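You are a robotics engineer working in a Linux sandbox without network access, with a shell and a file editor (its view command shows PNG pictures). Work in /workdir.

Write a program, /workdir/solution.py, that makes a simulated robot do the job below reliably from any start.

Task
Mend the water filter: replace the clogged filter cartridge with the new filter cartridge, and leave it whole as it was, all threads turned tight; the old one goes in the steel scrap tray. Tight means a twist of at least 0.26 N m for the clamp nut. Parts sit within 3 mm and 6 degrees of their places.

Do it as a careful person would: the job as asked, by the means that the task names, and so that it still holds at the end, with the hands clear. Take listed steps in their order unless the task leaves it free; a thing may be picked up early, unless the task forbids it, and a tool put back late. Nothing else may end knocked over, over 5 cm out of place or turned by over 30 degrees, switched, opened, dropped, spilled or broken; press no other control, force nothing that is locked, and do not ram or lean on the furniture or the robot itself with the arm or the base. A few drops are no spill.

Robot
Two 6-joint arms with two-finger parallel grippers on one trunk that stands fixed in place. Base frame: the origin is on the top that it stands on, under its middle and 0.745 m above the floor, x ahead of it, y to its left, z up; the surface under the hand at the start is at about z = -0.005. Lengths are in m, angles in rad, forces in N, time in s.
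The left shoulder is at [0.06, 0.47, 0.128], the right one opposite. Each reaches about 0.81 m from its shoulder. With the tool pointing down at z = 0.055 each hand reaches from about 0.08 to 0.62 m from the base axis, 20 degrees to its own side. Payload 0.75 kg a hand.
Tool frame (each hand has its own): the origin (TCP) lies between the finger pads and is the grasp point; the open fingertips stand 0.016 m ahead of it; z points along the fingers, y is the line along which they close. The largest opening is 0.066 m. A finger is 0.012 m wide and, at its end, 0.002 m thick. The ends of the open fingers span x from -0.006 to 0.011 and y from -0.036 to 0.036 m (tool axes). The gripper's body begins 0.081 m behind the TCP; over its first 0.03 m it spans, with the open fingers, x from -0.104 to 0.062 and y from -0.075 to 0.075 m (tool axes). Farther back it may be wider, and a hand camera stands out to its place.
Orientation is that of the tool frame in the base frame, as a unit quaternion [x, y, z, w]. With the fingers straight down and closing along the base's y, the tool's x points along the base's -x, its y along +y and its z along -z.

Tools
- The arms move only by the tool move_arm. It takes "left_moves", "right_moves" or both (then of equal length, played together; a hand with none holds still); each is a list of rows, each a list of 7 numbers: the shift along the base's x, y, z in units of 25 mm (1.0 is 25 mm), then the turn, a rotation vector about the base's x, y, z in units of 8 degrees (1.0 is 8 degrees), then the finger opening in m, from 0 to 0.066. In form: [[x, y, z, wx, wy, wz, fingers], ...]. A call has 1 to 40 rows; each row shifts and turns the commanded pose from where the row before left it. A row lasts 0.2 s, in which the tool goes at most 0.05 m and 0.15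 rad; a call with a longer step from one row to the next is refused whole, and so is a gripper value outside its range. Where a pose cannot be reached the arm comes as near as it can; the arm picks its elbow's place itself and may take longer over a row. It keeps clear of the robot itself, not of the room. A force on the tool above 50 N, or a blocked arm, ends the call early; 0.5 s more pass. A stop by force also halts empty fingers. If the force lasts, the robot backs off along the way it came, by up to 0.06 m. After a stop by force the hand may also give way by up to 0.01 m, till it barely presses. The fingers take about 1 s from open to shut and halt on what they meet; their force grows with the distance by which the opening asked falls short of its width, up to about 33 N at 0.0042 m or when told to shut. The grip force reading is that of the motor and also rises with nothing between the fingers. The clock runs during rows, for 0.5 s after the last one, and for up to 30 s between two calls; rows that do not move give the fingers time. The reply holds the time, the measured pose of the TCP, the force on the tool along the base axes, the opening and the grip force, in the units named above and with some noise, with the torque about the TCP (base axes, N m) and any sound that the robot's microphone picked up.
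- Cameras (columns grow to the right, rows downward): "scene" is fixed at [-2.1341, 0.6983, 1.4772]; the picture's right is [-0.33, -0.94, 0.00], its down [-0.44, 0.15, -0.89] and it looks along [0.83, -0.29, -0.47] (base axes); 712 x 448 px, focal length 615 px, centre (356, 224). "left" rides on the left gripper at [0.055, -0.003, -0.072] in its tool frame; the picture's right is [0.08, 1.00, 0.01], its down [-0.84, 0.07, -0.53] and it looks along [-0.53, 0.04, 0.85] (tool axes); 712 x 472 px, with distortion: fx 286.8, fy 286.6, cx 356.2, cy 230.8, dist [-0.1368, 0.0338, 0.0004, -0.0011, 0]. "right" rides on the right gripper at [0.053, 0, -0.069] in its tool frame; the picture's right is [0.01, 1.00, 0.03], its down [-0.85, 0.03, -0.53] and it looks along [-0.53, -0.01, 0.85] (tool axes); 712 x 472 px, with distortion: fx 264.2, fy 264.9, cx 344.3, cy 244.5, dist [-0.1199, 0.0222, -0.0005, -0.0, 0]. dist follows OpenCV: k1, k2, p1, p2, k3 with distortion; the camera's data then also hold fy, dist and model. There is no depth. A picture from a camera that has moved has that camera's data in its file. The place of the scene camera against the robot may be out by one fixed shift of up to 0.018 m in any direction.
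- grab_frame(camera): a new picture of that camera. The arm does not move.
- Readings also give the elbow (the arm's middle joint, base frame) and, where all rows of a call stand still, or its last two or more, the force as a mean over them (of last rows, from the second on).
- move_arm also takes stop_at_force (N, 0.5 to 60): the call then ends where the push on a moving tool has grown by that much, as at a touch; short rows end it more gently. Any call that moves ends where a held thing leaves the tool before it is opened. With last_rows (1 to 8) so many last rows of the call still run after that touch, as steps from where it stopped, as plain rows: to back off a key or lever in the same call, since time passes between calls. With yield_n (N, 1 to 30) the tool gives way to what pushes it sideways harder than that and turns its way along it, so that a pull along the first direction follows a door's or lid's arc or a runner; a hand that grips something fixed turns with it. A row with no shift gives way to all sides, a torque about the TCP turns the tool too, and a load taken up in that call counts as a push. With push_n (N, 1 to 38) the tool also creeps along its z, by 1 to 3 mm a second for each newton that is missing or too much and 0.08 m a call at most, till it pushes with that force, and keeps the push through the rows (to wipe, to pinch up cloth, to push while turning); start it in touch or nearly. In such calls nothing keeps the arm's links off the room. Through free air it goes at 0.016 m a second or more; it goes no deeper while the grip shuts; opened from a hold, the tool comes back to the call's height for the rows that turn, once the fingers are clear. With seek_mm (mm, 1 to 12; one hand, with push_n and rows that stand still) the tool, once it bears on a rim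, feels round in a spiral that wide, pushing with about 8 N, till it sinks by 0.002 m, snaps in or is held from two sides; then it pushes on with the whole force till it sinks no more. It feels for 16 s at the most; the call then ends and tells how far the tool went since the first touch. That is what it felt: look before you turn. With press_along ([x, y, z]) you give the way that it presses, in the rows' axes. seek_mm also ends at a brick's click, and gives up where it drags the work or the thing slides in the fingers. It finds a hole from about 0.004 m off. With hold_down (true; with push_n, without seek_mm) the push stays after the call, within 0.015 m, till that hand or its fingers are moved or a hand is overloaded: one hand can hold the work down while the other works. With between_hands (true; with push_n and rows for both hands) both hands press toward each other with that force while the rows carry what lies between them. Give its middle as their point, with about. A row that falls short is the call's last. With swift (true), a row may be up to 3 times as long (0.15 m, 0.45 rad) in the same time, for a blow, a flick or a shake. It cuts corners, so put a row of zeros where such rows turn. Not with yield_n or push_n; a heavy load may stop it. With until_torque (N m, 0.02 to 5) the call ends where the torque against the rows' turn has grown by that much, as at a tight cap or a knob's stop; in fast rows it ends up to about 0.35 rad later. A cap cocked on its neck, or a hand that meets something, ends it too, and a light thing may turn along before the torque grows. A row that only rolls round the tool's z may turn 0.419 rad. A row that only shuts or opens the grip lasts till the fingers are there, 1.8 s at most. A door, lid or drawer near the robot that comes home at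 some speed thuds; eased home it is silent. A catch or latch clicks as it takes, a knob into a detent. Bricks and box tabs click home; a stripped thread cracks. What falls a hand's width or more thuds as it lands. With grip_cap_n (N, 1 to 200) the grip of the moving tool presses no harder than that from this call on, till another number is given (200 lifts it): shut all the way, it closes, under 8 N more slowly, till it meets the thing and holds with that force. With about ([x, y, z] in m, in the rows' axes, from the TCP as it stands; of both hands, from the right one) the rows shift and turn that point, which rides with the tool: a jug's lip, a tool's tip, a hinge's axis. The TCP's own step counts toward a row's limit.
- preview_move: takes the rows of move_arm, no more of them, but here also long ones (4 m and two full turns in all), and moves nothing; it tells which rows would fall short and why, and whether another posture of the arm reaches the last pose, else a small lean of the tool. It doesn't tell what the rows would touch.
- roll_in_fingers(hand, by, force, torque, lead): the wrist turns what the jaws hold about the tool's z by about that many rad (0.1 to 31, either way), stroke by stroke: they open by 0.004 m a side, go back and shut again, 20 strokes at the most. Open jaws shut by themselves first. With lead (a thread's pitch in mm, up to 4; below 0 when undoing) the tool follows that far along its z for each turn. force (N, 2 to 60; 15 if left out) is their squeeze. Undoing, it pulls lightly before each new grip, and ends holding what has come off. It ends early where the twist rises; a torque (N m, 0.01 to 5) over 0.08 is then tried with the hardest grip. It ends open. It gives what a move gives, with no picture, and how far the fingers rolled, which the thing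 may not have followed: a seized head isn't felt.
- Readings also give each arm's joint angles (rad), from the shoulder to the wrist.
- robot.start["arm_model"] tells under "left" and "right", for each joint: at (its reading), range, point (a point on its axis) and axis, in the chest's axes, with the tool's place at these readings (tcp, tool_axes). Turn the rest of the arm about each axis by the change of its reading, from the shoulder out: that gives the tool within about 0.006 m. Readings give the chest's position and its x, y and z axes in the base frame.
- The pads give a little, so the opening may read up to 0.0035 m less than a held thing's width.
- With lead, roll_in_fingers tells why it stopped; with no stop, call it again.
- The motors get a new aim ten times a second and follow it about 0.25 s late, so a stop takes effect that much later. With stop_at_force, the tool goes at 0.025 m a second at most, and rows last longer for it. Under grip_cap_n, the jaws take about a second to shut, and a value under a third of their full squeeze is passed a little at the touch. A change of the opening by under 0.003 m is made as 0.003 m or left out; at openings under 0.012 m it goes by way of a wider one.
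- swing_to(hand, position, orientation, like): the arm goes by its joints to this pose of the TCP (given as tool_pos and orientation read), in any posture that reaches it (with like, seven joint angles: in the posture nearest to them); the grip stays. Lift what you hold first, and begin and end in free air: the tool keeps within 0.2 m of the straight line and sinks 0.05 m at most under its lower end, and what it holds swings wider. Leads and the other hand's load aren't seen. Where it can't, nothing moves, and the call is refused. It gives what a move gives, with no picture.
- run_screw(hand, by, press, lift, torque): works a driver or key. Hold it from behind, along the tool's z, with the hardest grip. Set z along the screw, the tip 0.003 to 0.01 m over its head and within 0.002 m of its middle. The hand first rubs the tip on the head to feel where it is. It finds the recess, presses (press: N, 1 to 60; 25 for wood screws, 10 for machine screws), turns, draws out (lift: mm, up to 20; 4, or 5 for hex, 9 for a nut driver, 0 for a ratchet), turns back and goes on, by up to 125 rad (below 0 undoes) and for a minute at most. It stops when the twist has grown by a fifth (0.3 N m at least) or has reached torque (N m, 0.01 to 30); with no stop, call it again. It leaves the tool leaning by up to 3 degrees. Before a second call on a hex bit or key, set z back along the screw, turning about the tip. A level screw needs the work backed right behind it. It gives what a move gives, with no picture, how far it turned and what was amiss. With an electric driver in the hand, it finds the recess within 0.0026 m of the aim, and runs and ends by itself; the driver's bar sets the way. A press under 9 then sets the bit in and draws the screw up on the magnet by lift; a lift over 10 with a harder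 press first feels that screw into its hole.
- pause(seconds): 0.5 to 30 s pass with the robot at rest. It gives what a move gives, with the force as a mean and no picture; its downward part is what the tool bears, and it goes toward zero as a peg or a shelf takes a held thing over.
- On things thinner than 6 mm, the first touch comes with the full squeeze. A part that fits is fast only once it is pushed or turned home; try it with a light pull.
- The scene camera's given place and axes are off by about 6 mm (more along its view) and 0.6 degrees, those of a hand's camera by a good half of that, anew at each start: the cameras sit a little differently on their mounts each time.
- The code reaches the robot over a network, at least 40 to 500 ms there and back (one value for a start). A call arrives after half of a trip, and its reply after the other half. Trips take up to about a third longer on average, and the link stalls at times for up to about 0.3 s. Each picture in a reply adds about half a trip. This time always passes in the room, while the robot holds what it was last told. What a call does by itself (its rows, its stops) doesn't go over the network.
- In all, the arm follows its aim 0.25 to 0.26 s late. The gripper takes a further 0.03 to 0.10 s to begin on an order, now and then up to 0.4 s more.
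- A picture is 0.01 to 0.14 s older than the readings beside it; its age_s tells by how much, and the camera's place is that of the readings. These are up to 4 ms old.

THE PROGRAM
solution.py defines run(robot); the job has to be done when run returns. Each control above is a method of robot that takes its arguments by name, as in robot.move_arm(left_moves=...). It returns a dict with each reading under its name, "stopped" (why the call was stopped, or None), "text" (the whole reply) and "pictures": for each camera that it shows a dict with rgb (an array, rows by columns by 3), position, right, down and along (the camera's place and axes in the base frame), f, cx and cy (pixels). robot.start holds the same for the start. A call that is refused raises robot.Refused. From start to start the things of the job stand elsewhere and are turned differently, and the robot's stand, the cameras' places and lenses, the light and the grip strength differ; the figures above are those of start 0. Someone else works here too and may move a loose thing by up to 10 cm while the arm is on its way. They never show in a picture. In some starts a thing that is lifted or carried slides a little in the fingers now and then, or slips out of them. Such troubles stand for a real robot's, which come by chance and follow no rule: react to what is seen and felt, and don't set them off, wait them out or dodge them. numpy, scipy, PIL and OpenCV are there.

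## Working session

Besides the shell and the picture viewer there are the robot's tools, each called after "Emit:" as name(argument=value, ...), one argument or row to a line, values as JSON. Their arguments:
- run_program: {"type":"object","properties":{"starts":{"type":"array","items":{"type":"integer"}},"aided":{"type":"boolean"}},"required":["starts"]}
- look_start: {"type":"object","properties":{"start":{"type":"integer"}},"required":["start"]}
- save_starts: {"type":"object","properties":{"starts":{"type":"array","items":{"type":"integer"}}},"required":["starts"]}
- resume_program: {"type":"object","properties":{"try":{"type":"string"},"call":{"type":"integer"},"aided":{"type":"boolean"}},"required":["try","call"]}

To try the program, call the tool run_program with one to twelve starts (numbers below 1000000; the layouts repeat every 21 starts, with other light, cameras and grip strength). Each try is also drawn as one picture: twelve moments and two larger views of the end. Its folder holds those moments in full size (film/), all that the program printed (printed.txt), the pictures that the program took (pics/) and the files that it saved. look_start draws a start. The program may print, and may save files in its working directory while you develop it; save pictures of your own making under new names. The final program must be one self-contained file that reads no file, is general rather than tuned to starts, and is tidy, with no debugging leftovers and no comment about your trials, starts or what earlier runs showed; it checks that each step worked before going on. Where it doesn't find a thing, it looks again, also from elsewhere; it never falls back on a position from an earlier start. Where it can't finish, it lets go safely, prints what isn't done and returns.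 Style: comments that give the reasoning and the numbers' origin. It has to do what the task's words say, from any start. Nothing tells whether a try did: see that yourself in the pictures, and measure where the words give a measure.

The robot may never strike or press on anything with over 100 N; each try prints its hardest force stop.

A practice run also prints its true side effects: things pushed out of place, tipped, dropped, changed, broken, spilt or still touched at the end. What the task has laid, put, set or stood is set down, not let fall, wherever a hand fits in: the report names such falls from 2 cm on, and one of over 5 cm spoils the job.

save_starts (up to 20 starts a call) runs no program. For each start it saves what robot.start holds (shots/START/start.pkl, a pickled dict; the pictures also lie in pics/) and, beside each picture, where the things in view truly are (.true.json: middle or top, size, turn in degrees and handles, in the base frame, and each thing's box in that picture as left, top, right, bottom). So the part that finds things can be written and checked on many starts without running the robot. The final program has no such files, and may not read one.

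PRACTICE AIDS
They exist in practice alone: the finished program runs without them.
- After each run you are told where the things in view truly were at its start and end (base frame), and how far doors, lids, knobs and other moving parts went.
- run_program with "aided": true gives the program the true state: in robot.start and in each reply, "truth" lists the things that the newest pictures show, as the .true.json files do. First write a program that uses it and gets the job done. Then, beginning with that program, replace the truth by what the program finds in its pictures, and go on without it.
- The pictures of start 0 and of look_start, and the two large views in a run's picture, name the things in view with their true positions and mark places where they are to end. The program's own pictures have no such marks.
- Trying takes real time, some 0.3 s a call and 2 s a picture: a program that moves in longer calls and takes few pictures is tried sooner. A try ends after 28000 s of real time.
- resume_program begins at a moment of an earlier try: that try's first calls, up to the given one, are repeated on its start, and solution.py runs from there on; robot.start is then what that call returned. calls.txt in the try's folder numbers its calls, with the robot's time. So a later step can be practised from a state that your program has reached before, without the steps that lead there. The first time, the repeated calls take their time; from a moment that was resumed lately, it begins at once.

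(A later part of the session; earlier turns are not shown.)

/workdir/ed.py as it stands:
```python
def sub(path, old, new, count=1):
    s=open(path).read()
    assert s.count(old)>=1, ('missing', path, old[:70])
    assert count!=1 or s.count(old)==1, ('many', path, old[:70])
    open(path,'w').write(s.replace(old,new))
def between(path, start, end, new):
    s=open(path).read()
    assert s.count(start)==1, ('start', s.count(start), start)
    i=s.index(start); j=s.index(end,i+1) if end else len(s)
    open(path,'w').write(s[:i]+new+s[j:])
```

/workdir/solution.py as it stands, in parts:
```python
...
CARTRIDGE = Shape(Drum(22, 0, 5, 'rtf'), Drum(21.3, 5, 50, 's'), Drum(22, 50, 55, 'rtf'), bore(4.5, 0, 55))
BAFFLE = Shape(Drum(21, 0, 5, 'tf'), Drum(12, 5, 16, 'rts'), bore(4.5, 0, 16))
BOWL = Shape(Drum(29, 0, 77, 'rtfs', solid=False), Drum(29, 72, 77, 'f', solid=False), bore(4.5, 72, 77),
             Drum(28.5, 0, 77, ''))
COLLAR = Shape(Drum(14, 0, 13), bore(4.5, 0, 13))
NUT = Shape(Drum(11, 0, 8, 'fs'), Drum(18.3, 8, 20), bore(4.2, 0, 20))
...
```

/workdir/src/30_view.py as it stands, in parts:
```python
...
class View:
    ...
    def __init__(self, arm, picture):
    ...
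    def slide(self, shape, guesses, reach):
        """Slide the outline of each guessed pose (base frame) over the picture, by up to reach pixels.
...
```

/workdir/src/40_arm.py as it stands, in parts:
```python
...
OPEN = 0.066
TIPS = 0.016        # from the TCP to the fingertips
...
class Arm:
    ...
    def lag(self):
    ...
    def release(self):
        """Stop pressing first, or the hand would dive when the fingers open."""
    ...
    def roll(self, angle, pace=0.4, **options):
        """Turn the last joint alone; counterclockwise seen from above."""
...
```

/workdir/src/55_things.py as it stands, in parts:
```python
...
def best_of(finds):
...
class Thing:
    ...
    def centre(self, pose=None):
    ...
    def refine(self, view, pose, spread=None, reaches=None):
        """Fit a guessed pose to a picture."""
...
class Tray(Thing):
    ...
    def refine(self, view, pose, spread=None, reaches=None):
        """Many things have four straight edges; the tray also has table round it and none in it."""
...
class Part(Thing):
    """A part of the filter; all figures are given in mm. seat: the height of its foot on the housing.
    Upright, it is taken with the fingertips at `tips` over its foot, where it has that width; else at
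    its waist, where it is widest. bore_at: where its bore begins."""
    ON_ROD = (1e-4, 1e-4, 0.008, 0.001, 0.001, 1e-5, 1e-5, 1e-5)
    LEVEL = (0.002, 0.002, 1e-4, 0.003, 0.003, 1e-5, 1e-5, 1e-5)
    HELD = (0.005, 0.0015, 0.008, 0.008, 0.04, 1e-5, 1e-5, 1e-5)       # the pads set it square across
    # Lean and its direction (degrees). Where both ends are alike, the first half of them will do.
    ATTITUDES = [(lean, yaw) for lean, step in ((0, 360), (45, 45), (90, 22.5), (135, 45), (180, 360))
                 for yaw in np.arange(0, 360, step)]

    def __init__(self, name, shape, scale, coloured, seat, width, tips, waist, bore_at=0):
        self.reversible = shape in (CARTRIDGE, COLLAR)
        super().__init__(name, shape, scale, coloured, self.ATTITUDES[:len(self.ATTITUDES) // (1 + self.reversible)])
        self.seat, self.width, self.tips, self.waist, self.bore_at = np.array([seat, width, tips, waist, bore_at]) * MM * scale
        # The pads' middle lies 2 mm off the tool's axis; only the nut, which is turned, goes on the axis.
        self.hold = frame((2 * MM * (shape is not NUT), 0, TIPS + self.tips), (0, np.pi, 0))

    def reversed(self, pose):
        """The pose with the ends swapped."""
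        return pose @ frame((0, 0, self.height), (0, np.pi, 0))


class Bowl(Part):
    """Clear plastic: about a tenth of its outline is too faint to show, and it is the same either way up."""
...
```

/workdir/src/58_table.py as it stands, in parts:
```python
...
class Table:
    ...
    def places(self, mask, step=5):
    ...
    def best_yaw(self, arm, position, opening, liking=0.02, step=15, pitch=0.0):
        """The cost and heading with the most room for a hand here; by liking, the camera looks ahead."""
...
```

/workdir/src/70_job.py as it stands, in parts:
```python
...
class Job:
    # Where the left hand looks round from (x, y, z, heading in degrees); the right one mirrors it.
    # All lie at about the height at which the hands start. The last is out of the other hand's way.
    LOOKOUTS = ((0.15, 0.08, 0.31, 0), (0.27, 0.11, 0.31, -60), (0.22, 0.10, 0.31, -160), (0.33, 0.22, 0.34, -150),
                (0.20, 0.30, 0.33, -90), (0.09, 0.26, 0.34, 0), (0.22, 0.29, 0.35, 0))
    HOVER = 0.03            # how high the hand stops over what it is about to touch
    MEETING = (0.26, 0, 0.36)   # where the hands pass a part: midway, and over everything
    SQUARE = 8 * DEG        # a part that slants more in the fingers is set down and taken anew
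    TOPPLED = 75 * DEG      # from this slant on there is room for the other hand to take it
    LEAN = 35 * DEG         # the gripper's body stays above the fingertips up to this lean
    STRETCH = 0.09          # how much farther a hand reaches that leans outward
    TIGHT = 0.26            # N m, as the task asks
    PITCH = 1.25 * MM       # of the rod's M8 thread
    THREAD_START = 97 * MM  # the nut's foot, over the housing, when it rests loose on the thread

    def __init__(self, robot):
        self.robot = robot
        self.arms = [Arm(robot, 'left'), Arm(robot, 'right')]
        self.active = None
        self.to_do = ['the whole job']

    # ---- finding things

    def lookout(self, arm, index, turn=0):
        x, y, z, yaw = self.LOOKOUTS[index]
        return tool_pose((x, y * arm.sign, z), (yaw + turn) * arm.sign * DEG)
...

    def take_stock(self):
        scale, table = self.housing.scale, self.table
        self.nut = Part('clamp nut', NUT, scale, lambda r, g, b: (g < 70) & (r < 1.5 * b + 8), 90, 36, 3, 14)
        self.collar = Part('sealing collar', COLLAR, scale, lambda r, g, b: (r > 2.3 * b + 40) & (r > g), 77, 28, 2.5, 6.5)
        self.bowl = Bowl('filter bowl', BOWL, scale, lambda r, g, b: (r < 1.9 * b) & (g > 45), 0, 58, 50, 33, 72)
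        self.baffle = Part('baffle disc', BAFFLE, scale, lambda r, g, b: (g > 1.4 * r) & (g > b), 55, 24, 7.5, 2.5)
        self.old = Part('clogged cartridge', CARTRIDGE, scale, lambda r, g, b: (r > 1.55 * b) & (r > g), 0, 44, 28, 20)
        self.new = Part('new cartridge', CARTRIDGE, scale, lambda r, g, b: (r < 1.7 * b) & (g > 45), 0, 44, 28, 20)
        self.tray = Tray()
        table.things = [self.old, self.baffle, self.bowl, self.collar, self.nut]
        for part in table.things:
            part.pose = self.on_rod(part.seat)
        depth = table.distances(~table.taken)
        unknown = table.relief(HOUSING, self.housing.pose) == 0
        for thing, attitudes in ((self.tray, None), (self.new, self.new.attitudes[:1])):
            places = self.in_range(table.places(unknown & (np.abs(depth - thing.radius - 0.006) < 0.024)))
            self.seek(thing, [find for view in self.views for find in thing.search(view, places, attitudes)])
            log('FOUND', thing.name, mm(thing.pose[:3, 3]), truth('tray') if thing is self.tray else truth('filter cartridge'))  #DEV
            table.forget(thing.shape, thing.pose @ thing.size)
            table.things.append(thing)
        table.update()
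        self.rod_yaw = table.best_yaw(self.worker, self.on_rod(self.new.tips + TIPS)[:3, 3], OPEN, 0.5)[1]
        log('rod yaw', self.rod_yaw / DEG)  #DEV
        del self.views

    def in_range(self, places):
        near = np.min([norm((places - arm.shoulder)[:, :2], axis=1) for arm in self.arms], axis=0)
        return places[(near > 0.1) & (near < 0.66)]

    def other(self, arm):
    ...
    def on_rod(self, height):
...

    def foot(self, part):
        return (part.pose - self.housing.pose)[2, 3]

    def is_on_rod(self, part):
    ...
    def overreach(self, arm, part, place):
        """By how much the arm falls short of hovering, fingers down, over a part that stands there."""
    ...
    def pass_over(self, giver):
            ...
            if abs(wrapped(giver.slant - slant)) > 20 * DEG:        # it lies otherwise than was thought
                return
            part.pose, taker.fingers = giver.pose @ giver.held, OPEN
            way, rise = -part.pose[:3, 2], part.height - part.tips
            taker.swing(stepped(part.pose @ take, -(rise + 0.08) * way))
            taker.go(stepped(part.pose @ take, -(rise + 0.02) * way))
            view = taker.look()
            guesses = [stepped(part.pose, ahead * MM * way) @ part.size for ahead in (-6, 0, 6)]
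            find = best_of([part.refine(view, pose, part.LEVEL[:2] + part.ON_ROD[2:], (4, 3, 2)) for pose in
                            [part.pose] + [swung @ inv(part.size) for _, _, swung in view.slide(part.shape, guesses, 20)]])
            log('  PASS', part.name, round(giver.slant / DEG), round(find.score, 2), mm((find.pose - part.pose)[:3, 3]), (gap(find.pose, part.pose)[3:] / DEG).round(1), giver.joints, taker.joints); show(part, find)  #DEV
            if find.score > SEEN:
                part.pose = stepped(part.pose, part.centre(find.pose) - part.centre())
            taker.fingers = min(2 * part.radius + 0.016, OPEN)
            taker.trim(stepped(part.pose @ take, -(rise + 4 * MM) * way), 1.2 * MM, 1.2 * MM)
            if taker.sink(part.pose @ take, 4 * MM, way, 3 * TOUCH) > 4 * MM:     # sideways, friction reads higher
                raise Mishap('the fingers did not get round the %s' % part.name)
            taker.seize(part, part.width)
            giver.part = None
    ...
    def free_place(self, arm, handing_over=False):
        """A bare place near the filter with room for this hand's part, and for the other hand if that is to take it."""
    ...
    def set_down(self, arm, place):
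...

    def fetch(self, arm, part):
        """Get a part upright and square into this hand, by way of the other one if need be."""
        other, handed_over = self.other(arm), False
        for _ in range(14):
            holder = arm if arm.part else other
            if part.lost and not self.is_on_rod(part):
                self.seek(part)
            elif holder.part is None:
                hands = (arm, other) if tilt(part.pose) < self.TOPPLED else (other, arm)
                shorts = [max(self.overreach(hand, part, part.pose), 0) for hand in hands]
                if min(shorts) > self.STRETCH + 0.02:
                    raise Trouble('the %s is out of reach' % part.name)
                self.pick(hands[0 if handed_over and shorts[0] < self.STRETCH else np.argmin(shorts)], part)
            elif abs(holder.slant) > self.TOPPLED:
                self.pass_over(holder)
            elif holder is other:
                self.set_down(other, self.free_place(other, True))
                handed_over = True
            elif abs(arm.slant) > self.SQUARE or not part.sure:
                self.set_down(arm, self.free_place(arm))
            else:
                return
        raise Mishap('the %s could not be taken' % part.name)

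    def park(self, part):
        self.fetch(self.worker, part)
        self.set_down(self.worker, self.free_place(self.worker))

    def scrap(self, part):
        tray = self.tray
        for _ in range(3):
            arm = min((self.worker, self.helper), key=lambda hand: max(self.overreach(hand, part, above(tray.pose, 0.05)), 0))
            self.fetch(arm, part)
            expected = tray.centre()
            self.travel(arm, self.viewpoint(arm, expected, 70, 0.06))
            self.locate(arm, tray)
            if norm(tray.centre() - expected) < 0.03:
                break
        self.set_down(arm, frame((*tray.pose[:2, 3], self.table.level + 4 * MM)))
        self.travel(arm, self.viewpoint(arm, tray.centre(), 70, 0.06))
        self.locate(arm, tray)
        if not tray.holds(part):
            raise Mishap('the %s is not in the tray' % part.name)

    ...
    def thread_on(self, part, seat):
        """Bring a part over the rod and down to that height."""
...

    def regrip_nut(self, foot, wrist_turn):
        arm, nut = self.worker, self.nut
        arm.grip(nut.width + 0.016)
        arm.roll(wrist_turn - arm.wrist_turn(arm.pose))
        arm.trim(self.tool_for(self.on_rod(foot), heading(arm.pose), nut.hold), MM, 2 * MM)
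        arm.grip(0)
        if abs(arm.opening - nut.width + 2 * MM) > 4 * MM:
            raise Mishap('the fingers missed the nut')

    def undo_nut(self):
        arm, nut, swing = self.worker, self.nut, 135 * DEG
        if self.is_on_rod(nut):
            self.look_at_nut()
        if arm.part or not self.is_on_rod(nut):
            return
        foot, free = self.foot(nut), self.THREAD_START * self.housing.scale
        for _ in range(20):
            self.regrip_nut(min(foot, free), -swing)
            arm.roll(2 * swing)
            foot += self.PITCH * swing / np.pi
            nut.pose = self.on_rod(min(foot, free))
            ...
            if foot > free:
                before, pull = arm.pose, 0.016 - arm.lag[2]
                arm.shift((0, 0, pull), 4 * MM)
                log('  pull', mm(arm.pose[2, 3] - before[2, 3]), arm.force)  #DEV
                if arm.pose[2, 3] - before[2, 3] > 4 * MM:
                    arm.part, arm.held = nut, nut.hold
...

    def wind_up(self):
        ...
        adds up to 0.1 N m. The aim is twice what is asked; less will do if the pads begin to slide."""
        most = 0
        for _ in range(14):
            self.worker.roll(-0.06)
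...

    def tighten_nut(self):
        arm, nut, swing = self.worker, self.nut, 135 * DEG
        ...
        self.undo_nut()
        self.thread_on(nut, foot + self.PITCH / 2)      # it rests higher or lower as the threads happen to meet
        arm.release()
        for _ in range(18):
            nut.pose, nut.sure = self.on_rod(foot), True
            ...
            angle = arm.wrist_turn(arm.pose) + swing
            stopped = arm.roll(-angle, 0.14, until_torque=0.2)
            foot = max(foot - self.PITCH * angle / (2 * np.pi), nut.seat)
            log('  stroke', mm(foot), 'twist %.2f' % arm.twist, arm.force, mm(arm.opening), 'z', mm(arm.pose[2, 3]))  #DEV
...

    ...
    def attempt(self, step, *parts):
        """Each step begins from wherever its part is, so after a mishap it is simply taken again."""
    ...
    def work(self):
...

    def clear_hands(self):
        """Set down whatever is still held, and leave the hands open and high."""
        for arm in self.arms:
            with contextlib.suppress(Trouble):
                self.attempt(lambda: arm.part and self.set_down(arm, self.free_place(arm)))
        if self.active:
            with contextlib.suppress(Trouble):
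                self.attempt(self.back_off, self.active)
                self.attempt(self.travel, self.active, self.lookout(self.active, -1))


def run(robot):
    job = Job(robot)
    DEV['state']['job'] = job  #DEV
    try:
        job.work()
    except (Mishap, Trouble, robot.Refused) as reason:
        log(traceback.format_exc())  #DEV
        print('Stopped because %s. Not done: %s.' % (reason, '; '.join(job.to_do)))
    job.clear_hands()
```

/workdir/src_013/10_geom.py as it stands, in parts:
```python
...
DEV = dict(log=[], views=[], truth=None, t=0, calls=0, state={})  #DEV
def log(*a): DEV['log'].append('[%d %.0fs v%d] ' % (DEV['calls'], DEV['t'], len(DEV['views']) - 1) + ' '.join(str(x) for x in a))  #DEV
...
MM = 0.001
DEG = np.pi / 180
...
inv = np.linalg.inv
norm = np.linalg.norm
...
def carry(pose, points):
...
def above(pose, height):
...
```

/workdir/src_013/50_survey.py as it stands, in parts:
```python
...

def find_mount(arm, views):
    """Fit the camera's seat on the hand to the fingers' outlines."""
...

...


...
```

```bash
cd /workdir && python3 - <<'E'
from ed import *
J='src/70_job.py'
s=open('src/10_geom.py').read()
open('src/10_geom.py','w').write('''"""Mend the water filter: put the new cartridge in place of the clogged one, which goes in the scrap tray.

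The filter is a stack on a tie rod: cartridge, baffle disc, bowl, sealing collar and clamp nut.
One hand undoes the nut, stands the parts on bare table, and threads them back on over the new
cartridge. The other hand helps where the first does not reach, and in righting what has toppled.

The bores have only half a millimetre of play, while the arms' readings are off by several. So
things are found by fitting their known outlines to the hand cameras' pictures, and the arms are
first calibrated on the fixed housing. Each thing is looked at before it is taken, in the fingers,
and after it is let go; all heights at which a part comes to rest are found by touch.

Lengths are in m and angles in rad, unless a comment says otherwise. Poses are 4x4 frames.
"""
'''+s)
between(J,"    def clear_hands(self):",None,'''    def clear_hands(self):
        """Set down whatever is still held, and leave the hands open and high."""
        for arm in self.arms:
            with contextlib.suppress(Trouble, self.robot.Refused):
                self.attempt(self.put_away, arm)
        if self.active:
            with contextlib.suppress(Trouble, self.robot.Refused):
                self.attempt(self.back_off, self.active)
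                self.attempt(self.travel, self.active, self.lookout(self.active, -1))


def run(robot):
    job = Job(robot)
    DEV['state']['job'] = job  #DEV
    try:
        job.work()
    except Exception as reason:         # whatever went wrong, the hands still have to be cleared
        log(traceback.format_exc())  #DEV
        print('Stopped: %s. Not done: %s.' % (reason, '; '.join(job.to_do)))
    job.clear_hands()
''')
sub(J,'''    def park(self, part):
        self.fetch(self.worker, part)
        self.set_down(self.worker, self.free_place(self.worker))
''','''    def park(self, part):
        self.fetch(self.worker, part)
        self.put_away(self.worker)
''')
sub(J,'''    def fetch(self, arm, part):''','''    def put_away(self, arm):
        if arm.part:
            self.set_down(arm, self.free_place(arm))

    def fetch(self, arm, part):''')
sub(J,'''                self.set_down(arm, self.free_place(arm))
            else:''','''                self.put_away(arm)
            else:''')
E
cat > final.sh <<'E'
#!/bin/bash
cd /workdir; cat src/[1-8]*.py | grep -v '#DEV$' > solution.py; python3 -m py_compile solution.py
E
chmod +x final.sh; ./final.sh; wc solution.py; awk 'length>120{print FILENAME":"NR": "length": "$0}' solution.py; python3 -m pyflakes solution.py 2>&1 | head; grep -n "DEV\|log(\|truth\|open(" solution.py
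```

```text
 1750 11009 90218 solution.py
solution.py:678: 121:         x, y = np.array([np.cos(angles), np.sin(angles)]) * np.minimum(1, np.minimum(angles, 4 * np.pi - angles) / np.pi)
solution.py:899: 124:         for score, guess, swung in view.slide(self.shape, guesses, int(view.focal[0] * 0.017 / (eye[2] - self.height)) + 2):
solution.py:958: 127:         self.seat, self.width, self.tips, self.waist, self.bore_at = np.array([seat, width, tips, waist, bore_at]) * MM * scale
solution.py:1058: 121:         return np.sum(np.maximum(1 - room / self.MARGIN, 0) ** 2 + (self.TOUCHING - 1) * np.maximum(1 - room / 0.004, 0))
solution.py:1198: 123:         self.collar = Part('sealing collar', COLLAR, scale, lambda r, g, b: (r > 2.3 * b + 40) & (r > g), 77, 28, 2.5, 6.5)
solution.py:1302: 124:         others = [other.centre() for other in table.things if other not in (thing, self.tray) and not self.is_on_rod(other)]
solution.py:1307: 122:             groups = [(table.places(table.space >= 0.008), 0), (np.vstack([among, self.on_rod(thing.seat)[:3, 3]]), 0.15)]
solution.py:1451: 123:                             [part.pose] + [swung @ inv(part.size) for _, _, swung in view.slide(part.shape, guesses, 20)]])
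solution.py:1475: 123:             shoulder = min(norm(place[:2] - hand.shoulder[:2]) for hand in self.arms)     # under 0.22 m the elbow folds up
solution.py:1496: 125:         yaw = self.table.best_yaw(arm, carry(place, (0, 0, part.tips + TIPS)), min(arm.opening + 0.02, OPEN), pitch=pitch)[1]
solution.py:1561: 126:             arm = min((self.worker, self.helper), key=lambda hand: max(self.overreach(hand, part, above(tray.pose, 0.05)), 0))
python3.13: No module named pyflakes
328:        return np.diff(np.log(self.colours(self.project(points)) + 8), axis=2)
332:        soft = np.log(cv2.GaussianBlur(self.rgb.astype(np.float32), (0, 0), 1.4) + 8)
```

```bash
cd /workdir && python3 - <<'E'
from ed import *
J='src/70_job.py'; V='src/30_view.py'; T='src/55_things.py'; B='src/58_table.py'; A='src/40_arm.py'; S='src/50_survey.py'; G='src/10_geom.py'
sub(A,"""        x, y = np.array([np.cos(angles), np.sin(angles)]) * np.minimum(1, np.minimum(angles, 4 * np.pi - angles) / np.pi)
""","""        swell = np.minimum(1, np.minimum(angles, angles[::-1]) / np.pi)
        x, y = swell * np.cos(angles), swell * np.sin(angles)
""")
sub(T,"""        for score, guess, swung in view.slide(self.shape, guesses, int(view.focal[0] * 0.017 / (eye[2] - self.height)) + 2):
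""","""        reach = int(view.focal[0] * 0.017 / (eye[2] - self.height)) + 2     # half the diagonal between places
        for score, guess, swung in view.slide(self.shape, guesses, reach):
""")
sub(T,"""        self.seat, self.width, self.tips, self.waist, self.bore_at = np.array([seat, width, tips, waist, bore_at]) * MM * scale
""","""        self.seat, self.width, self.tips, self.waist, self.bore_at = (
            figure * MM * scale for figure in (seat, width, tips, waist, bore_at))
""")
sub(B,"""        return np.sum(np.maximum(1 - room / self.MARGIN, 0) ** 2 + (self.TOUCHING - 1) * np.maximum(1 - room / 0.004, 0))
""","""        near, touching = np.maximum(1 - room / self.MARGIN, 0), np.maximum(1 - room / 0.004, 0)
        return np.sum(near ** 2 + (self.TOUCHING - 1) * touching)
""")
between(J,"    def take_stock(self):","        self.tray = Tray()",'''    def take_stock(self):
        """Describe the parts, and find the tray and the new cartridge among the things of their size.
        The figures follow from the shapes; the colour tests are wide, for light and colours vary."""
        scale, table = self.housing.scale, self.table
        self.nut = Part('clamp nut', NUT, scale, lambda r, g, b: (g < 70) & (r < 1.5 * b + 8),      # black
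                        seat=90, width=36, tips=3, waist=14)
        self.collar = Part('sealing collar', COLLAR, scale, lambda r, g, b: (r > 2.3 * b + 40) & (r > g),   # orange
                           seat=77, width=28, tips=2.5, waist=6.5)
        self.bowl = Bowl('filter bowl', BOWL, scale, lambda r, g, b: (r < 1.9 * b) & (g > 45),      # clear
                         seat=0, width=58, tips=50, waist=33, bore_at=72)
        self.baffle = Part('baffle disc', BAFFLE, scale, lambda r, g, b: (g > 1.4 * r) & (g > b),   # green
                           seat=55, width=24, tips=7.5, waist=2.5)
        self.old = Part('clogged cartridge', CARTRIDGE, scale, lambda r, g, b: (r > 1.55 * b) & (r > g),    # brown
                        seat=0, width=44, tips=28, waist=20)
        self.new = Part('new cartridge', CARTRIDGE, scale, lambda r, g, b: (r < 1.7 * b) & (g > 45),        # white
                        seat=0, width=44, tips=28, waist=20)
''')
sub(J,"""        others = [other.centre() for other in table.things if other not in (thing, self.tray) and not self.is_on_rod(other)]
        others += thing.false_leads
""","""        others = thing.false_leads + [other.centre() for other in table.things
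                                      if other not in (thing, self.tray) and not self.is_on_rod(other)]
""")
sub(J,"""            groups = [(table.places(table.space >= 0.008), 0), (np.vstack([among, self.on_rod(thing.seat)[:3, 3]]), 0.15)]
""","""            groups = [(table.places(table.space >= 0.008), 0),
                      (np.vstack([among, self.on_rod(thing.seat)[:3, 3]]), 0.15)]
""")
sub(J,"""            find = best_of([part.refine(view, pose, part.LEVEL[:2] + part.ON_ROD[2:], (4, 3, 2)) for pose in
                            [part.pose] + [swung @ inv(part.size) for _, _, swung in view.slide(part.shape, guesses, 20)]])
""","""            poses = [part.pose] + [swung @ inv(part.size) for _, _, swung in view.slide(part.shape, guesses, 20)]
            find = best_of([part.refine(view, pose, part.OFFERED, (4, 3, 2)) for pose in poses])
""")
sub(T,"""    ON_ROD = (1e-4,""","""    # How free a fit is, as in FREE, where more is known about the part.
    ON_ROD = (1e-4,""")
sub(T,"""    HELD = (""","""    OFFERED = (0.002, 0.002, 0.008, 0.001, 0.001, 1e-5, 1e-5, 1e-5)
    HELD = (""")
sub(J,"""            shoulder = min(norm(place[:2] - hand.shoulder[:2]) for hand in self.arms)     # under 0.22 m the elbow folds up
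""","""            # Nearer to a shoulder than 0.22 m, the elbow folds up.
            shoulder = min(norm(place[:2] - hand.shoulder[:2]) for hand in self.arms)
""")
sub(J,"""        yaw = self.table.best_yaw(arm, carry(place, (0, 0, part.tips + TIPS)), min(arm.opening + 0.02, OPEN), pitch=pitch)[1]
""","""        position = carry(place, (0, 0, part.tips + TIPS))
        yaw = self.table.best_yaw(arm, position, min(arm.opening + 0.02, OPEN), pitch=pitch)[1]
""")
sub(J,"""        tray = self.tray
        for _ in range(3):
            arm = min((self.worker, self.helper), key=lambda hand: max(self.overreach(hand, part, above(tray.pose, 0.05)), 0))
""",'''        """Stand a part in the middle of the tray, which is looked at before and after."""
        tray = self.tray
        for _ in range(3):
            arm = min((self.worker, self.helper),
                      key=lambda hand: max(self.overreach(hand, part, above(tray.pose, 0.05)), 0))
''')
sub(J,"""    def in_range(self, places):
""",'''    def in_range(self, places):
        """Those of the places that lie beyond an arm's foot and within its farthest reach over the table."""
''')
sub(J,"""    def foot(self, part):
""",'''    def foot(self, part):
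        """How high the part stands over the housing."""
''')
sub(J,"""    def regrip_nut(self, foot, wrist_turn):
""",'''    def regrip_nut(self, foot, wrist_turn):
        """Open, wind the wrist back, and shut again with the last joint's axis on the rod's."""
''')
sub(J,"""        if abs(arm.opening - nut.width + 2 * MM) > 4 * MM:
""","""        if abs(arm.opening - nut.width + 2 * MM) > 4 * MM:      # the pads give, and sink between its lobes
""")
sub(J,"""        arm, nut, swing = self.worker, self.nut, 135 * DEG
        if self.is_on_rod(nut):""",'''        """Turn the nut off stroke by stroke. Once it should be free, a light pull tells whether it is."""
        arm, nut, swing = self.worker, self.nut, self.SWING
        if self.is_on_rod(nut):''')
sub(J,"""        arm, nut, swing = self.worker, self.nut, 135 * DEG
        foot, stopped = self.THREAD_START * self.housing.scale, False
        self.undo_nut()
""",'''        """Set the nut on the thread, run it down under light pressure till the twist rises, and wind it up."""
        arm, nut, swing = self.worker, self.nut, self.SWING
        foot, stopped = self.THREAD_START * self.housing.scale, False
        self.undo_nut()                     # where it went on badly, begin afresh
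''')
sub(J,"""        self.thread_on(nut, foot + self.PITCH / 2)      # it rests higher or lower as the threads happen to meet
        arm.release()
        for _ in range(18):""","""        self.thread_on(nut, foot + self.PITCH / 2)      # it rests higher or lower as the threads happen to meet
        arm.release()
        for _ in range(self.STROKES):""")
sub(J,"""        for _ in range(20):
            self.regrip_nut(min""","""        for _ in range(self.STROKES):
            self.regrip_nut(min""")
sub(J,"""            stopped = arm.roll(-angle, 0.14, until_torque=0.2)
""","""            stopped = arm.roll(-angle, 0.14, until_torque=0.2)      # twice the wrist's friction
""")
between(J,"    HOVER = 0.03 ","    def __init__(self, robot):",'''    HOVER = 0.03                # how high the hand stops over what it is about to touch
    MEETING = (0.26, 0, 0.36)   # where the hands pass a part: midway, and over everything
    SQUARE = 8 * DEG            # a part that slants more in the fingers is set down and taken anew
    TOPPLED = 75 * DEG          # from this slant on there is room for the other hand to take it
    LEAN = 35 * DEG             # the gripper's body stays above the fingertips up to this lean
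    STRETCH = 0.09              # how much farther a hand reaches that leans outward
    TIGHT = 0.26                # N m, as the task asks
    PITCH = 1.25 * MM           # of the rod's M8 thread
    THREAD_START = 97 * MM      # the nut's foot, over the housing, when it rests loose on the thread
    SWING = 135 * DEG           # of the wrist to either side in a stroke; its range ends at 175 degrees
    STROKES = 20                # over twice what the thread's 7 mm take

''')
sub(J,"""                before, pull = arm.pose, 0.016 - arm.lag[2]
""","""                before, pull = arm.pose, 0.016 - arm.lag[2]     # 6 mm more than the joints' friction swallows
""")
sub(S,"""def find_mount(arm, views):""","""def find_mount(arm, views):""")
E
./final.sh; awk 'length>120{print NR": "length": "$0}' solution.py; python3 - <<'E'
import ast,re,collections
s=open('/workdir/solution.py').read(); t=ast.parse(s)
names=[n.name for n in ast.walk(t) if isinstance(n,(ast.FunctionDef,ast.ClassDef))]+re.findall(r'^\s*([A-Z_]+) =',s,re.M)
print([n for n in set(names) if len(re.findall(r'\b'+n+r'\b',s))<2])
for f in ast.walk(t):
    if isinstance(f,ast.FunctionDef):
        st={n.id for n in ast.walk(f) if isinstance(n,ast.Name) and isinstance(n.ctx,ast.Store)}|{a.arg for a in f.args.args}
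        ld={n.id for n in ast.walk(f) if isinstance(n,ast.Name) and isinstance(n.ctx,ast.Load)}
        if st-ld-{'_','self'}: print(f.name,st-ld-{'_','self'})
E
./build.sh; cp -r src src_017
```

```text
[]
outline {'eye'}
outline {'eye'}
```

```bash
cd /workdir && python3 - <<'E'
from ed import *
J='src/70_job.py'
between(J,"        most = 0\n","    def tighten_nut(self):",'''        self.twist = 0
        for _ in range(14):
            self.worker.roll(-0.06)
            self.twist = max(self.twist, self.worker.twist)
            log('  wind %.2f' % self.worker.twist)  #DEV
            if self.twist > 2 * self.TIGHT + 0.05:
                break
        return self.twist > self.TIGHT + 0.13

''')
sub(J,"""        self.active = None
        self.to_do = ['the whole job']
""","""        self.active = None          # the hand that may be away from its own side
        self.twist = 0              # the most that the nut has borne (N m)
        self.to_do = ['the whole job']
""")
sub(J,"""        job.work()
""","""        job.work()
        print('The filter is mended; the clamp nut bore a twist of %.2f N m.' % job.twist)
""")
E
./final.sh; cp solution.py final_v1.py
```

```text
(no output)
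```

Emit:
run_program(
  starts=[20,41,101,102,103,105,106,107,108,109,110,111],
)

```text
start 20: the program ran to its end; ended at 992 s after 578 calls; force stops 0; side effects: none; picture: runs/017_start20/film.png
truly, at the start (base frame, m): filter cartridge middle [0.321, 0.023, 0.019], turned -9.0 degrees; baffle disc middle [0.254, 0.174, 0.095], turned -92.0 degrees; filter bowl middle [0.254, 0.174, 0.072], turned -92.0 degrees; sealing collar middle [0.254, 0.174, 0.114], turned -92.0 degrees; clamp nut middle [0.254, 0.174, 0.131], turned 58.0 degrees; clogged filter cartridge middle [0.254, 0.174, 0.062], turned -92.0 degrees; steel scrap tray top [0.099, -0.284, -0.003], turned -91.0 degrees; leaflet middle [0.536, -0.437, 0.127], turned -93.0 degrees; honey wax refill middle [0.329, -0.712, 0.047], turned 117.0 degrees; steel scrap tray middle [0.099, -0.284, 0.008], turned -91.0 degrees
truly, at the end (base frame, m): filter cartridge middle [0.254, 0.173, 0.062], turned 21.0 degrees; baffle disc middle [0.254, 0.173, 0.095], turned -113.0 degrees; filter bowl middle [0.254, 0.173, 0.072], turned -92.0 degrees; clamp nut middle [0.254, 0.174, 0.129], turned -113.0 degrees; clogged filter cartridge middle [0.098, -0.285, 0.023], turned 150.0 degrees; steel scrap tray top [0.099, -0.283, -0.003], turned -91.0 degrees; steel scrap tray middle [0.099, -0.283, 0.008], turned -91.0 degrees; leaflet middle [0.536, -0.437, 0.127], turned -93.0 degrees
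The filter is mended; the clamp nut bore a twist of 0.61 N m.

start 41: the program ran to its end; ended at 965 s after 579 calls; force stops 0; side effects: none; picture: runs/017_start41/film.png
truly, at the start (base frame, m): filter cartridge middle [0.321, 0.023, 0.019], turned -9.0 degrees; baffle disc middle [0.254, 0.173, 0.095], turned -92.0 degrees; filter bowl middle [0.254, 0.173, 0.072], turned -92.0 degrees; sealing collar middle [0.254, 0.173, 0.114], turned -92.0 degrees; clamp nut middle [0.254, 0.173, 0.131], turned 58.0 degrees; clogged filter cartridge middle [0.254, 0.173, 0.062], turned -92.0 degrees; steel scrap tray top [0.099, -0.284, -0.003], turned -91.0 degrees; steel scrap tray middle [0.099, -0.284, 0.008], turned -91.0 degrees
truly, at the end (base frame, m): filter cartridge middle [0.254, 0.174, 0.062], turned 111.0 degrees; baffle disc middle [0.254, 0.174, 0.095], turned -113.0 degrees; filter bowl middle [0.254, 0.174, 0.072], turned -96.0 degrees; sealing collar middle [0.254, 0.174, 0.114], turned -91.0 degrees; clamp nut middle [0.254, 0.173, 0.129], turned -35.0 degrees; clogged filter cartridge middle [0.098, -0.282, 0.023], turned -76.0 degrees; steel scrap tray top [0.099, -0.284, -0.003], turned -91.0 degrees; steel scrap tray middle [0.099, -0.284, 0.008], turned -91.0 degrees; leaflet middle [0.536, -0.437, 0.127], turned -93.0 degrees
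The filter is mended; the clamp nut bore a twist of 0.61 N m.

start 101: the program ran to its end; ended at 974 s after 622 calls; force stops 0; side effects: none; picture: runs/017_start101/film.png
truly, at the start (base frame, m): filter cartridge middle [0.218, -0.267, 0.027], turned 161.0 degrees; baffle disc middle [0.185, 0.075, 0.114], turned -88.0 degrees; filter bowl middle [0.185, 0.075, 0.088], turned -88.0 degrees; clamp nut middle [0.185, 0.075, 0.153], turned -88.0 degrees; clogged filter cartridge middle [0.185, 0.075, 0.076], turned -88.0 degrees; steel scrap tray top [0.271, -0.391, 0.002], turned -97.0 degrees; steel scrap tray middle [0.271, -0.391, 0.014], turned -97.0 degrees; leaflet middle [0.544, -0.388, 0.127], turned -98.0 degrees
truly, at the end (base frame, m): filter cartridge middle [0.185, 0.076, 0.076], turned 117.0 degrees; baffle disc middle [0.185, 0.076, 0.114], turned -98.0 degrees; filter bowl middle [0.185, 0.075, 0.088], turned -89.0 degrees; sealing collar middle [0.185, 0.076, 0.136], turned -52.0 degrees; clamp nut middle [0.185, 0.075, 0.153], turned 167.0 degrees; clogged filter cartridge middle [0.267, -0.39, 0.031], turned -1.0 degrees; steel scrap tray top [0.272, -0.391, 0.002], turned -97.0 degrees; steel scrap tray middle [0.272, -0.391, 0.014], turned -97.0 degrees; leaflet middle [0.544, -0.388, 0.127], turned -98.0 degrees
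The filter is mended; the clamp nut bore a twist of 0.62 N m.

start 102: the program ran to its end; ended at 720 s after 334 calls; force stops 0; side effects: none; picture: runs/017_start102/film.png
truly, at the start (base frame, m): filter cartridge middle [0.103, -0.077, 0.028], turned -97.0 degrees; baffle disc middle [0.139, 0.164, 0.113], turned -88.0 degrees; filter bowl middle [0.139, 0.164, 0.087], turned -88.0 degrees; sealing collar middle [0.139, 0.164, 0.134], turned -88.0 degrees; clamp nut middle [0.139, 0.164, 0.152], turned 136.0 degrees; clogged filter cartridge middle [0.139, 0.164, 0.076], turned -88.0 degrees; steel scrap tray top [0.21, -0.155, 0.003], turned 69.0 degrees; leaflet middle [0.476, -0.376, 0.138], turned -84.0 degrees; polish remover pump middle [0.193, -0.652, 0.074], turned -49.0 degrees
truly, at the end (base frame, m): filter cartridge middle [0.103, -0.077, 0.028], turned -97.0 degrees; baffle disc middle [0.325, 0.28, 0.008], turned -81.0 degrees; filter bowl middle [0.368, 0.14, 0.039], turned -86.0 degrees; sealing collar middle [0.244, 0.283, 0.006], turned -80.0 degrees; clamp nut middle [0.289, 0.2, 0.01], turned 157.0 degrees; clogged filter cartridge middle [0.294, 0.064, 0.022], turned -12.0 degrees; steel scrap tray top [0.21, -0.155, 0.003], turned 69.0 degrees; steel scrap tray middle [0.21, -0.155, 0.013], turned 69.0 degrees; leaflet middle [0.476, -0.376, 0.138], turned -84.0 degrees
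Stopped: the clogged cartridge was not found. Not done: put the clogged cartridge in the tray; fit the new cartridge; fit the baffle disc; fit the filter bowl; fit the sealing collar; turn the clamp nut tight.

start 103: the program ran to its end; ended at 1036 s after 619 calls; force stops 0; side effects: none; picture: runs/017_start103/film.png
truly, at the start (base frame, m): filter cartridge middle [0.332, -0.105, 0.021], turned 56.0 degrees; baffle disc middle [0.201, 0.137, 0.109], turned -89.0 degrees; filter bowl middle [0.201, 0.137, 0.083], turned -89.0 degrees; sealing collar middle [0.201, 0.137, 0.131], turned -89.0 degrees; clamp nut middle [0.201, 0.137, 0.149], turned -89.0 degrees; clogged filter cartridge middle [0.201, 0.137, 0.071], turned -89.0 degrees; steel scrap tray top [0.064, -0.257, -0.004], turned -86.0 degrees; polish remover pump middle [0.311, -0.335, 0.066], turned 39.0 degrees; steel scrap tray middle [0.064, -0.257, 0.007], turned -86.0 degrees
truly, at the end (base frame, m): filter cartridge middle [0.201, 0.136, 0.071], turned -35.0 degrees; baffle disc middle [0.201, 0.137, 0.109], turned -89.0 degrees; filter bowl middle [0.201, 0.137, 0.083], turned -88.0 degrees; sealing collar middle [0.201, 0.137, 0.131], turned -89.0 degrees; clamp nut middle [0.201, 0.137, 0.149], turned -142.0 degrees; clogged filter cartridge middle [0.062, -0.263, 0.025], turned 61.0 degrees; steel scrap tray top [0.064, -0.257, -0.004], turned -86.0 degrees; polish remover pump middle [0.311, -0.335, 0.066], turned 39.0 degrees; steel scrap tray middle [0.064, -0.257, 0.007], turned -86.0 degrees
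The filter is mended; the clamp nut bore a twist of 0.57 N m.

start 105: the program ran to its end; ended at 958 s after 625 calls; force stops 0; side effects: none; picture: runs/017_start105/film.png
truly, at the start (base frame, m): filter cartridge middle [0.059, -0.102, 0.024], turned 166.0 degrees; baffle disc middle [0.19, 0.074, 0.108], turned -83.0 degrees; filter bowl middle [0.19, 0.074, 0.083], turned -83.0 degrees; sealing collar middle [0.19, 0.074, 0.13], turned -83.0 degrees; clamp nut middle [0.19, 0.074, 0.148], turned -101.0 degrees; clogged filter cartridge middle [0.19, 0.074, 0.071], turned -83.0 degrees; steel scrap tray top [0.331, -0.188, -0.001], turned 95.0 degrees; mousse bottle middle [0.219, 0.224, 0.075], turned 11.0 degrees; steel scrap tray middle [0.331, -0.188, 0.011], turned 95.0 degrees
truly, at the end (base frame, m): filter cartridge middle [0.189, 0.074, 0.071], turned -165.0 degrees; baffle disc middle [0.189, 0.074, 0.108], turned -82.0 degrees; filter bowl middle [0.189, 0.073, 0.083], turned -83.0 degrees; sealing collar middle [0.19, 0.074, 0.13], turned -87.0 degrees; clamp nut middle [0.19, 0.074, 0.147], turned -176.0 degrees; clogged filter cartridge middle [0.33, -0.188, 0.028], turned -82.0 degrees; steel scrap tray top [0.331, -0.188, -0.001], turned 95.0 degrees; mousse bottle middle [0.219, 0.224, 0.075], turned 11.0 degrees; steel scrap tray middle [0.331, -0.188, 0.011], turned 95.0 degrees
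The filter is mended; the clamp nut bore a twist of 0.60 N m.

start 106: the program ran to its end; ended at 976 s after 549 calls; force stops 0; side effects: none; picture: runs/017_start106/film.png
truly, at the start (base frame, m): filter cartridge middle [0.31, 0.006, 0.025], turned -33.0 degrees; filter bowl middle [0.155, 0.098, 0.079], turned -84.0 degrees; clamp nut middle [0.155, 0.098, 0.137], turned -84.0 degrees; clogged filter cartridge middle [0.155, 0.098, 0.069], turned -84.0 degrees; steel scrap tray top [0.175, -0.184, 0.004], turned 138.0 degrees; steel scrap tray middle [0.175, -0.184, 0.015], turned 138.0 degrees; leaflet middle [0.433, -0.393, 0.124], turned -75.0 degrees
truly, at the end (base frame, m): filter cartridge middle [0.155, 0.098, 0.069], turned -33.0 degrees; baffle disc middle [0.155, 0.098, 0.102], turned -99.0 degrees; filter bowl middle [0.155, 0.098, 0.079], turned -83.0 degrees; sealing collar middle [0.155, 0.099, 0.122], turned -84.0 degrees; clamp nut middle [0.155, 0.098, 0.137], turned 2.0 degrees; clogged filter cartridge middle [0.174, -0.184, 0.03], turned -99.0 degrees; steel scrap tray top [0.176, -0.184, 0.004], turned 138.0 degrees; leaflet middle [0.433, -0.393, 0.124], turned -75.0 degrees; steel scrap tray middle [0.176, -0.184, 0.015], turned 138.0 degrees
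The filter is mended; the clamp nut bore a twist of 0.60 N m.

start 107: the program ran to its end; ended at 1293 s after 652 calls; force stops 0; side effects: none; picture: runs/017_start107/film.png
truly, at the start (base frame, m): filter cartridge middle [0.163, -0.042, 0.024], turned -36.0 degrees; baffle disc middle [0.15, 0.182, 0.104], turned -83.0 degrees; filter bowl middle [0.15, 0.182, 0.08], turned -83.0 degrees; sealing collar middle [0.15, 0.182, 0.124], turned -83.0 degrees; clamp nut middle [0.15, 0.182, 0.143], turned -113.0 degrees; clogged filter cartridge middle [0.15, 0.182, 0.069], turned -83.0 degrees; steel scrap tray top [0.276, -0.313, 0.001], turned -68.0 degrees; leaflet middle [0.468, -0.423, 0.122], turned -86.0 degrees; steel scrap tray middle [0.276, -0.313, 0.011], turned -68.0 degrees; lotion bottle middle [0.298, -0.111, 0.087], turned -3.0 degrees
truly, at the end (base frame, m): filter cartridge middle [0.15, 0.182, 0.069], turned -81.0 degrees; baffle disc middle [0.15, 0.183, 0.104], turned -82.0 degrees; filter bowl middle [0.15, 0.182, 0.08], turned -78.0 degrees; sealing collar middle [0.15, 0.183, 0.124], turned -83.0 degrees; clamp nut middle [0.15, 0.182, 0.141], turned -7.0 degrees; clogged filter cartridge middle [0.276, -0.31, 0.028], turned -30.0 degrees; steel scrap tray top [0.276, -0.313, 0.001], turned -68.0 degrees; lotion bottle middle [0.298, -0.111, 0.087], turned -3.0 degrees; steel scrap tray middle [0.276, -0.313, 0.011], turned -68.0 degrees; leaflet middle [0.468, -0.423, 0.122], turned -86.0 degrees
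The filter is mended; the clamp nut bore a twist of 0.58 N m.

start 108: the program ran to its end; ended at 1078 s after 661 calls; force stops 0; side effects: none; picture: runs/017_start108/film.png
truly, at the start (base frame, m): filter cartridge middle [0.087, 0.089, 0.018], turned 171.0 degrees; baffle disc middle [0.172, 0.167, 0.1], turned -95.0 degrees; filter bowl middle [0.172, 0.167, 0.075], turned -95.0 degrees; sealing collar middle [0.172, 0.167, 0.12], turned -95.0 degrees; clamp nut middle [0.172, 0.167, 0.139], turned 38.0 degrees; clogged filter cartridge middle [0.172, 0.167, 0.064], turned -95.0 degrees; steel scrap tray top [0.024, -0.263, -0.005], turned -77.0 degrees; leaflet middle [0.381, -0.394, 0.133], turned -90.0 degrees; lotion bottle middle [0.141, -0.673, 0.081], turned -44.0 degrees
truly, at the end (base frame, m): filter cartridge middle [0.172, 0.167, 0.064], turned 10.0 degrees; baffle disc middle [0.172, 0.167, 0.1], turned -96.0 degrees; filter bowl middle [0.171, 0.167, 0.075], turned -90.0 degrees; sealing collar middle [0.172, 0.168, 0.12], turned -81.0 degrees; clamp nut middle [0.172, 0.167, 0.137], turned -37.0 degrees; clogged filter cartridge middle [0.033, -0.265, 0.022], turned -7.0 degrees; steel scrap tray top [0.024, -0.263, -0.005], turned -77.0 degrees; leaflet middle [0.381, -0.394, 0.133], turned -90.0 degrees; steel scrap tray middle [0.024, -0.263, 0.006], turned -77.0 degrees
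The filter is mended; the clamp nut bore a twist of 0.66 N m.

start 109: the program ran to its end; ended at 943 s after 561 calls; force stops 0; side effects: none; picture: runs/017_start109/film.png
truly, at the start (base frame, m): filter cartridge middle [0.061, -0.086, 0.027], turned 165.0 degrees; baffle disc middle [0.105, 0.233, 0.112], turned -88.0 degrees; filter bowl middle [0.105, 0.233, 0.087], turned -88.0 degrees; sealing collar middle [0.105, 0.233, 0.134], turned -88.0 degrees; clamp nut middle [0.105, 0.233, 0.151], turned -88.0 degrees; clogged filter cartridge middle [0.105, 0.233, 0.075], turned -88.0 degrees; steel scrap tray top [0.137, -0.274, 0.003], turned -86.0 degrees; leaflet middle [0.372, -0.361, 0.141], turned -85.0 degrees; lotion bottle middle [0.287, 0.188, 0.088], turned -70.0 degrees; steel scrap tray middle [0.137, -0.274, 0.014], turned -86.0 degrees
truly, at the end (base frame, m): filter cartridge middle [0.106, 0.232, 0.075], turned -180.0 degrees; baffle disc middle [0.105, 0.232, 0.112], turned -84.0 degrees; filter bowl middle [0.106, 0.232, 0.087], turned -90.0 degrees; sealing collar middle [0.105, 0.232, 0.134], turned -82.0 degrees; clamp nut middle [0.105, 0.233, 0.151], turned 113.0 degrees; clogged filter cartridge middle [0.138, -0.275, 0.031], turned -14.0 degrees; steel scrap tray top [0.137, -0.275, 0.003], turned -86.0 degrees; lotion bottle middle [0.287, 0.188, 0.088], turned -70.0 degrees; leaflet middle [0.372, -0.361, 0.141], turned -85.0 degrees; steel scrap tray middle [0.137, -0.275, 0.014], turned -86.0 degrees
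The filter is mended; the clamp nut bore a twist of 0.66 N m.

start 110: the program ran to its end; ended at 1114 s after 622 calls; force stops 0; side effects: none; picture: runs/017_start110/film.png
truly, at the start (base frame, m): filter cartridge middle [0.321, -0.048, 0.024], turned -39.0 degrees; baffle disc middle [0.171, 0.075, 0.102], turned -88.0 degrees; filter bowl middle [0.171, 0.075, 0.078], turned -88.0 degrees; sealing collar middle [0.171, 0.075, 0.121], turned -88.0 degrees; clamp nut middle [0.171, 0.075, 0.137], turned -88.0 degrees; clogged filter cartridge middle [0.171, 0.075, 0.068], turned -88.0 degrees; steel scrap tray top [0.114, -0.178, 0.002], turned -56.0 degrees; steel scrap tray middle [0.114, -0.178, 0.014], turned -56.0 degrees
truly, at the end (base frame, m): filter cartridge middle [0.172, 0.075, 0.068], turned -86.0 degrees; baffle disc middle [0.172, 0.076, 0.102], turned -83.0 degrees; filter bowl middle [0.172, 0.074, 0.078], turned -59.0 degrees; sealing collar middle [0.171, 0.076, 0.121], turned -87.0 degrees; clamp nut middle [0.171, 0.075, 0.137], turned -168.0 degrees; clogged filter cartridge middle [0.113, -0.181, 0.028], turned -44.0 degrees; steel scrap tray top [0.114, -0.178, 0.002], turned -56.0 degrees; steel scrap tray middle [0.114, -0.178, 0.014], turned -56.0 degrees; leaflet middle [0.511, -0.475, 0.135], turned -81.0 degrees
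The filter is mended; the clamp nut bore a twist of 0.59 N m.

start 111: the program ran to its end; ended at 904 s after 557 calls; force stops 0; side effects: none; picture: runs/017_start111/film.png
truly, at the start (base frame, m): filter cartridge middle [0.103, 0.088, 0.018], turned -17.0 degrees; baffle disc middle [0.209, 0.106, 0.098], turned -92.0 degrees; filter bowl middle [0.209, 0.106, 0.074], turned -92.0 degrees; sealing collar middle [0.209, 0.106, 0.118], turned -92.0 degrees; clamp nut middle [0.209, 0.106, 0.134], turned -92.0 degrees; clogged filter cartridge middle [0.209, 0.106, 0.063], turned -92.0 degrees; steel scrap tray top [0.229, -0.2, -0.005], turned -131.0 degrees; steel scrap tray middle [0.229, -0.2, 0.005], turned -131.0 degrees
truly, at the end (base frame, m): filter cartridge middle [0.21, 0.106, 0.063], turned -167.0 degrees; baffle disc middle [0.209, 0.105, 0.098], turned -76.0 degrees; filter bowl middle [0.21, 0.106, 0.074], turned -92.0 degrees; sealing collar middle [0.21, 0.106, 0.118], turned -92.0 degrees; clamp nut middle [0.209, 0.106, 0.134], turned -21.0 degrees; clogged filter cartridge middle [0.229, -0.2, 0.022], turned -100.0 degrees; steel scrap tray top [0.229, -0.2, -0.005], turned -131.0 degrees; steel scrap tray middle [0.229, -0.2, 0.005], turned -131.0 degrees; leaflet middle [0.492, -0.425, 0.126], turned -97.0 degrees
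The filter is mended; the clamp nut bore a twist of 0.61 N m.
```

```bash
cd /workdir; cmp solution.py final_v1.py; ls runs/017_start102/pics/*.png | sed 's/.*\///; s/.png//' | sort -n | tail -48 | tr '\n' ' '; cat mont.py | head -20; sed -n '215,262p' runs/017_start102/calls.txt | grep -v "s move_arm$" | cut -c1-140
```

```text
255_left 257_left 260_left 263_left 265_left 267_left 270_left 272_left 274_left 276_left 279_left 281_left 283_left 285_left 288_right 291_right 293_right 295_right 297_right 299_right 301_right 304_right 306_right 308_right 310_right 312_right 314_right 317_right 319_right 321_right 323_right 325_right 328_right 330_right 332_right 335_left 337_left 339_left 342_left 344_left 346_left 348_left 350_left 352_left 354_left 364_right 370_right 376_right import sys,cv2,numpy as np
def mont(files,out,cols=2,scale=1.0):
    ims=[cv2.imread(f) if isinstance(f,str) else f for f in files]
    h=max(i.shape[0] for i in ims);w=max(i.shape[1] for i in ims)
    rows=(len(ims)+cols-1)//cols
    M=np.zeros((rows*h,cols*w,3),np.uint8)
    for k,i in enumerate(ims):
        i=i.copy()
        if isinstance(files[k],str): cv2.putText(i,files[k][-32:],(5,i.shape[0]-8),0,0.5,(0,255,0),1)
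        M[k//cols*h:k//cols*h+i.shape[0],k%cols*w:k%cols*w+i.shape[1]]=i
    if scale!=1: M=cv2.resize(M,None,fx=scale,fy=scale,interpolation=cv2.INTER_AREA if scale<1 else cv2.INTER_CUBIC)
    cv2.imwrite(out,M)
if __name__=='__main__':
    mont(sys.argv[4:],sys.argv[1],int(sys.argv[2]),float(sys.argv[3]))
215 403.5 s grab_frame
217 412.2 s grab_frame
219 417.2 s grab_frame
221 423.3 s grab_frame
223 428.6 s grab_frame
226 440.3 s grab_frame
228 446.1 s grab_frame
230 450.4 s grab_frame
232 454.9 s grab_frame
234 465.1 s grab_frame
236 470.9 s grab_frame
238 477.2 s grab_frame
240 482.7 s grab_frame
242 487.6 s grab_frame
244 494.2 s grab_frame
246 499.2 s grab_frame
249 507.2 s grab_frame
251 512.7 s grab_frame
253 518.7 s grab_frame
255 523.9 s grab_frame
257 529.0 s grab_frame
259 534.6 s grab_frame
261 539.2 s grab_frame
```

```bash
cd /workdir && F=($(ls runs/017_start102/pics/*.png | sort -t/ -k4 -n | tail -54)); python3 mont.py v/a.png 3 0.65 ${F[@]:0:8} $(ls runs/017_start20/pics/*left.png | sort -t/ -k4 -n | tail -1)
```

```text
(no output)
```

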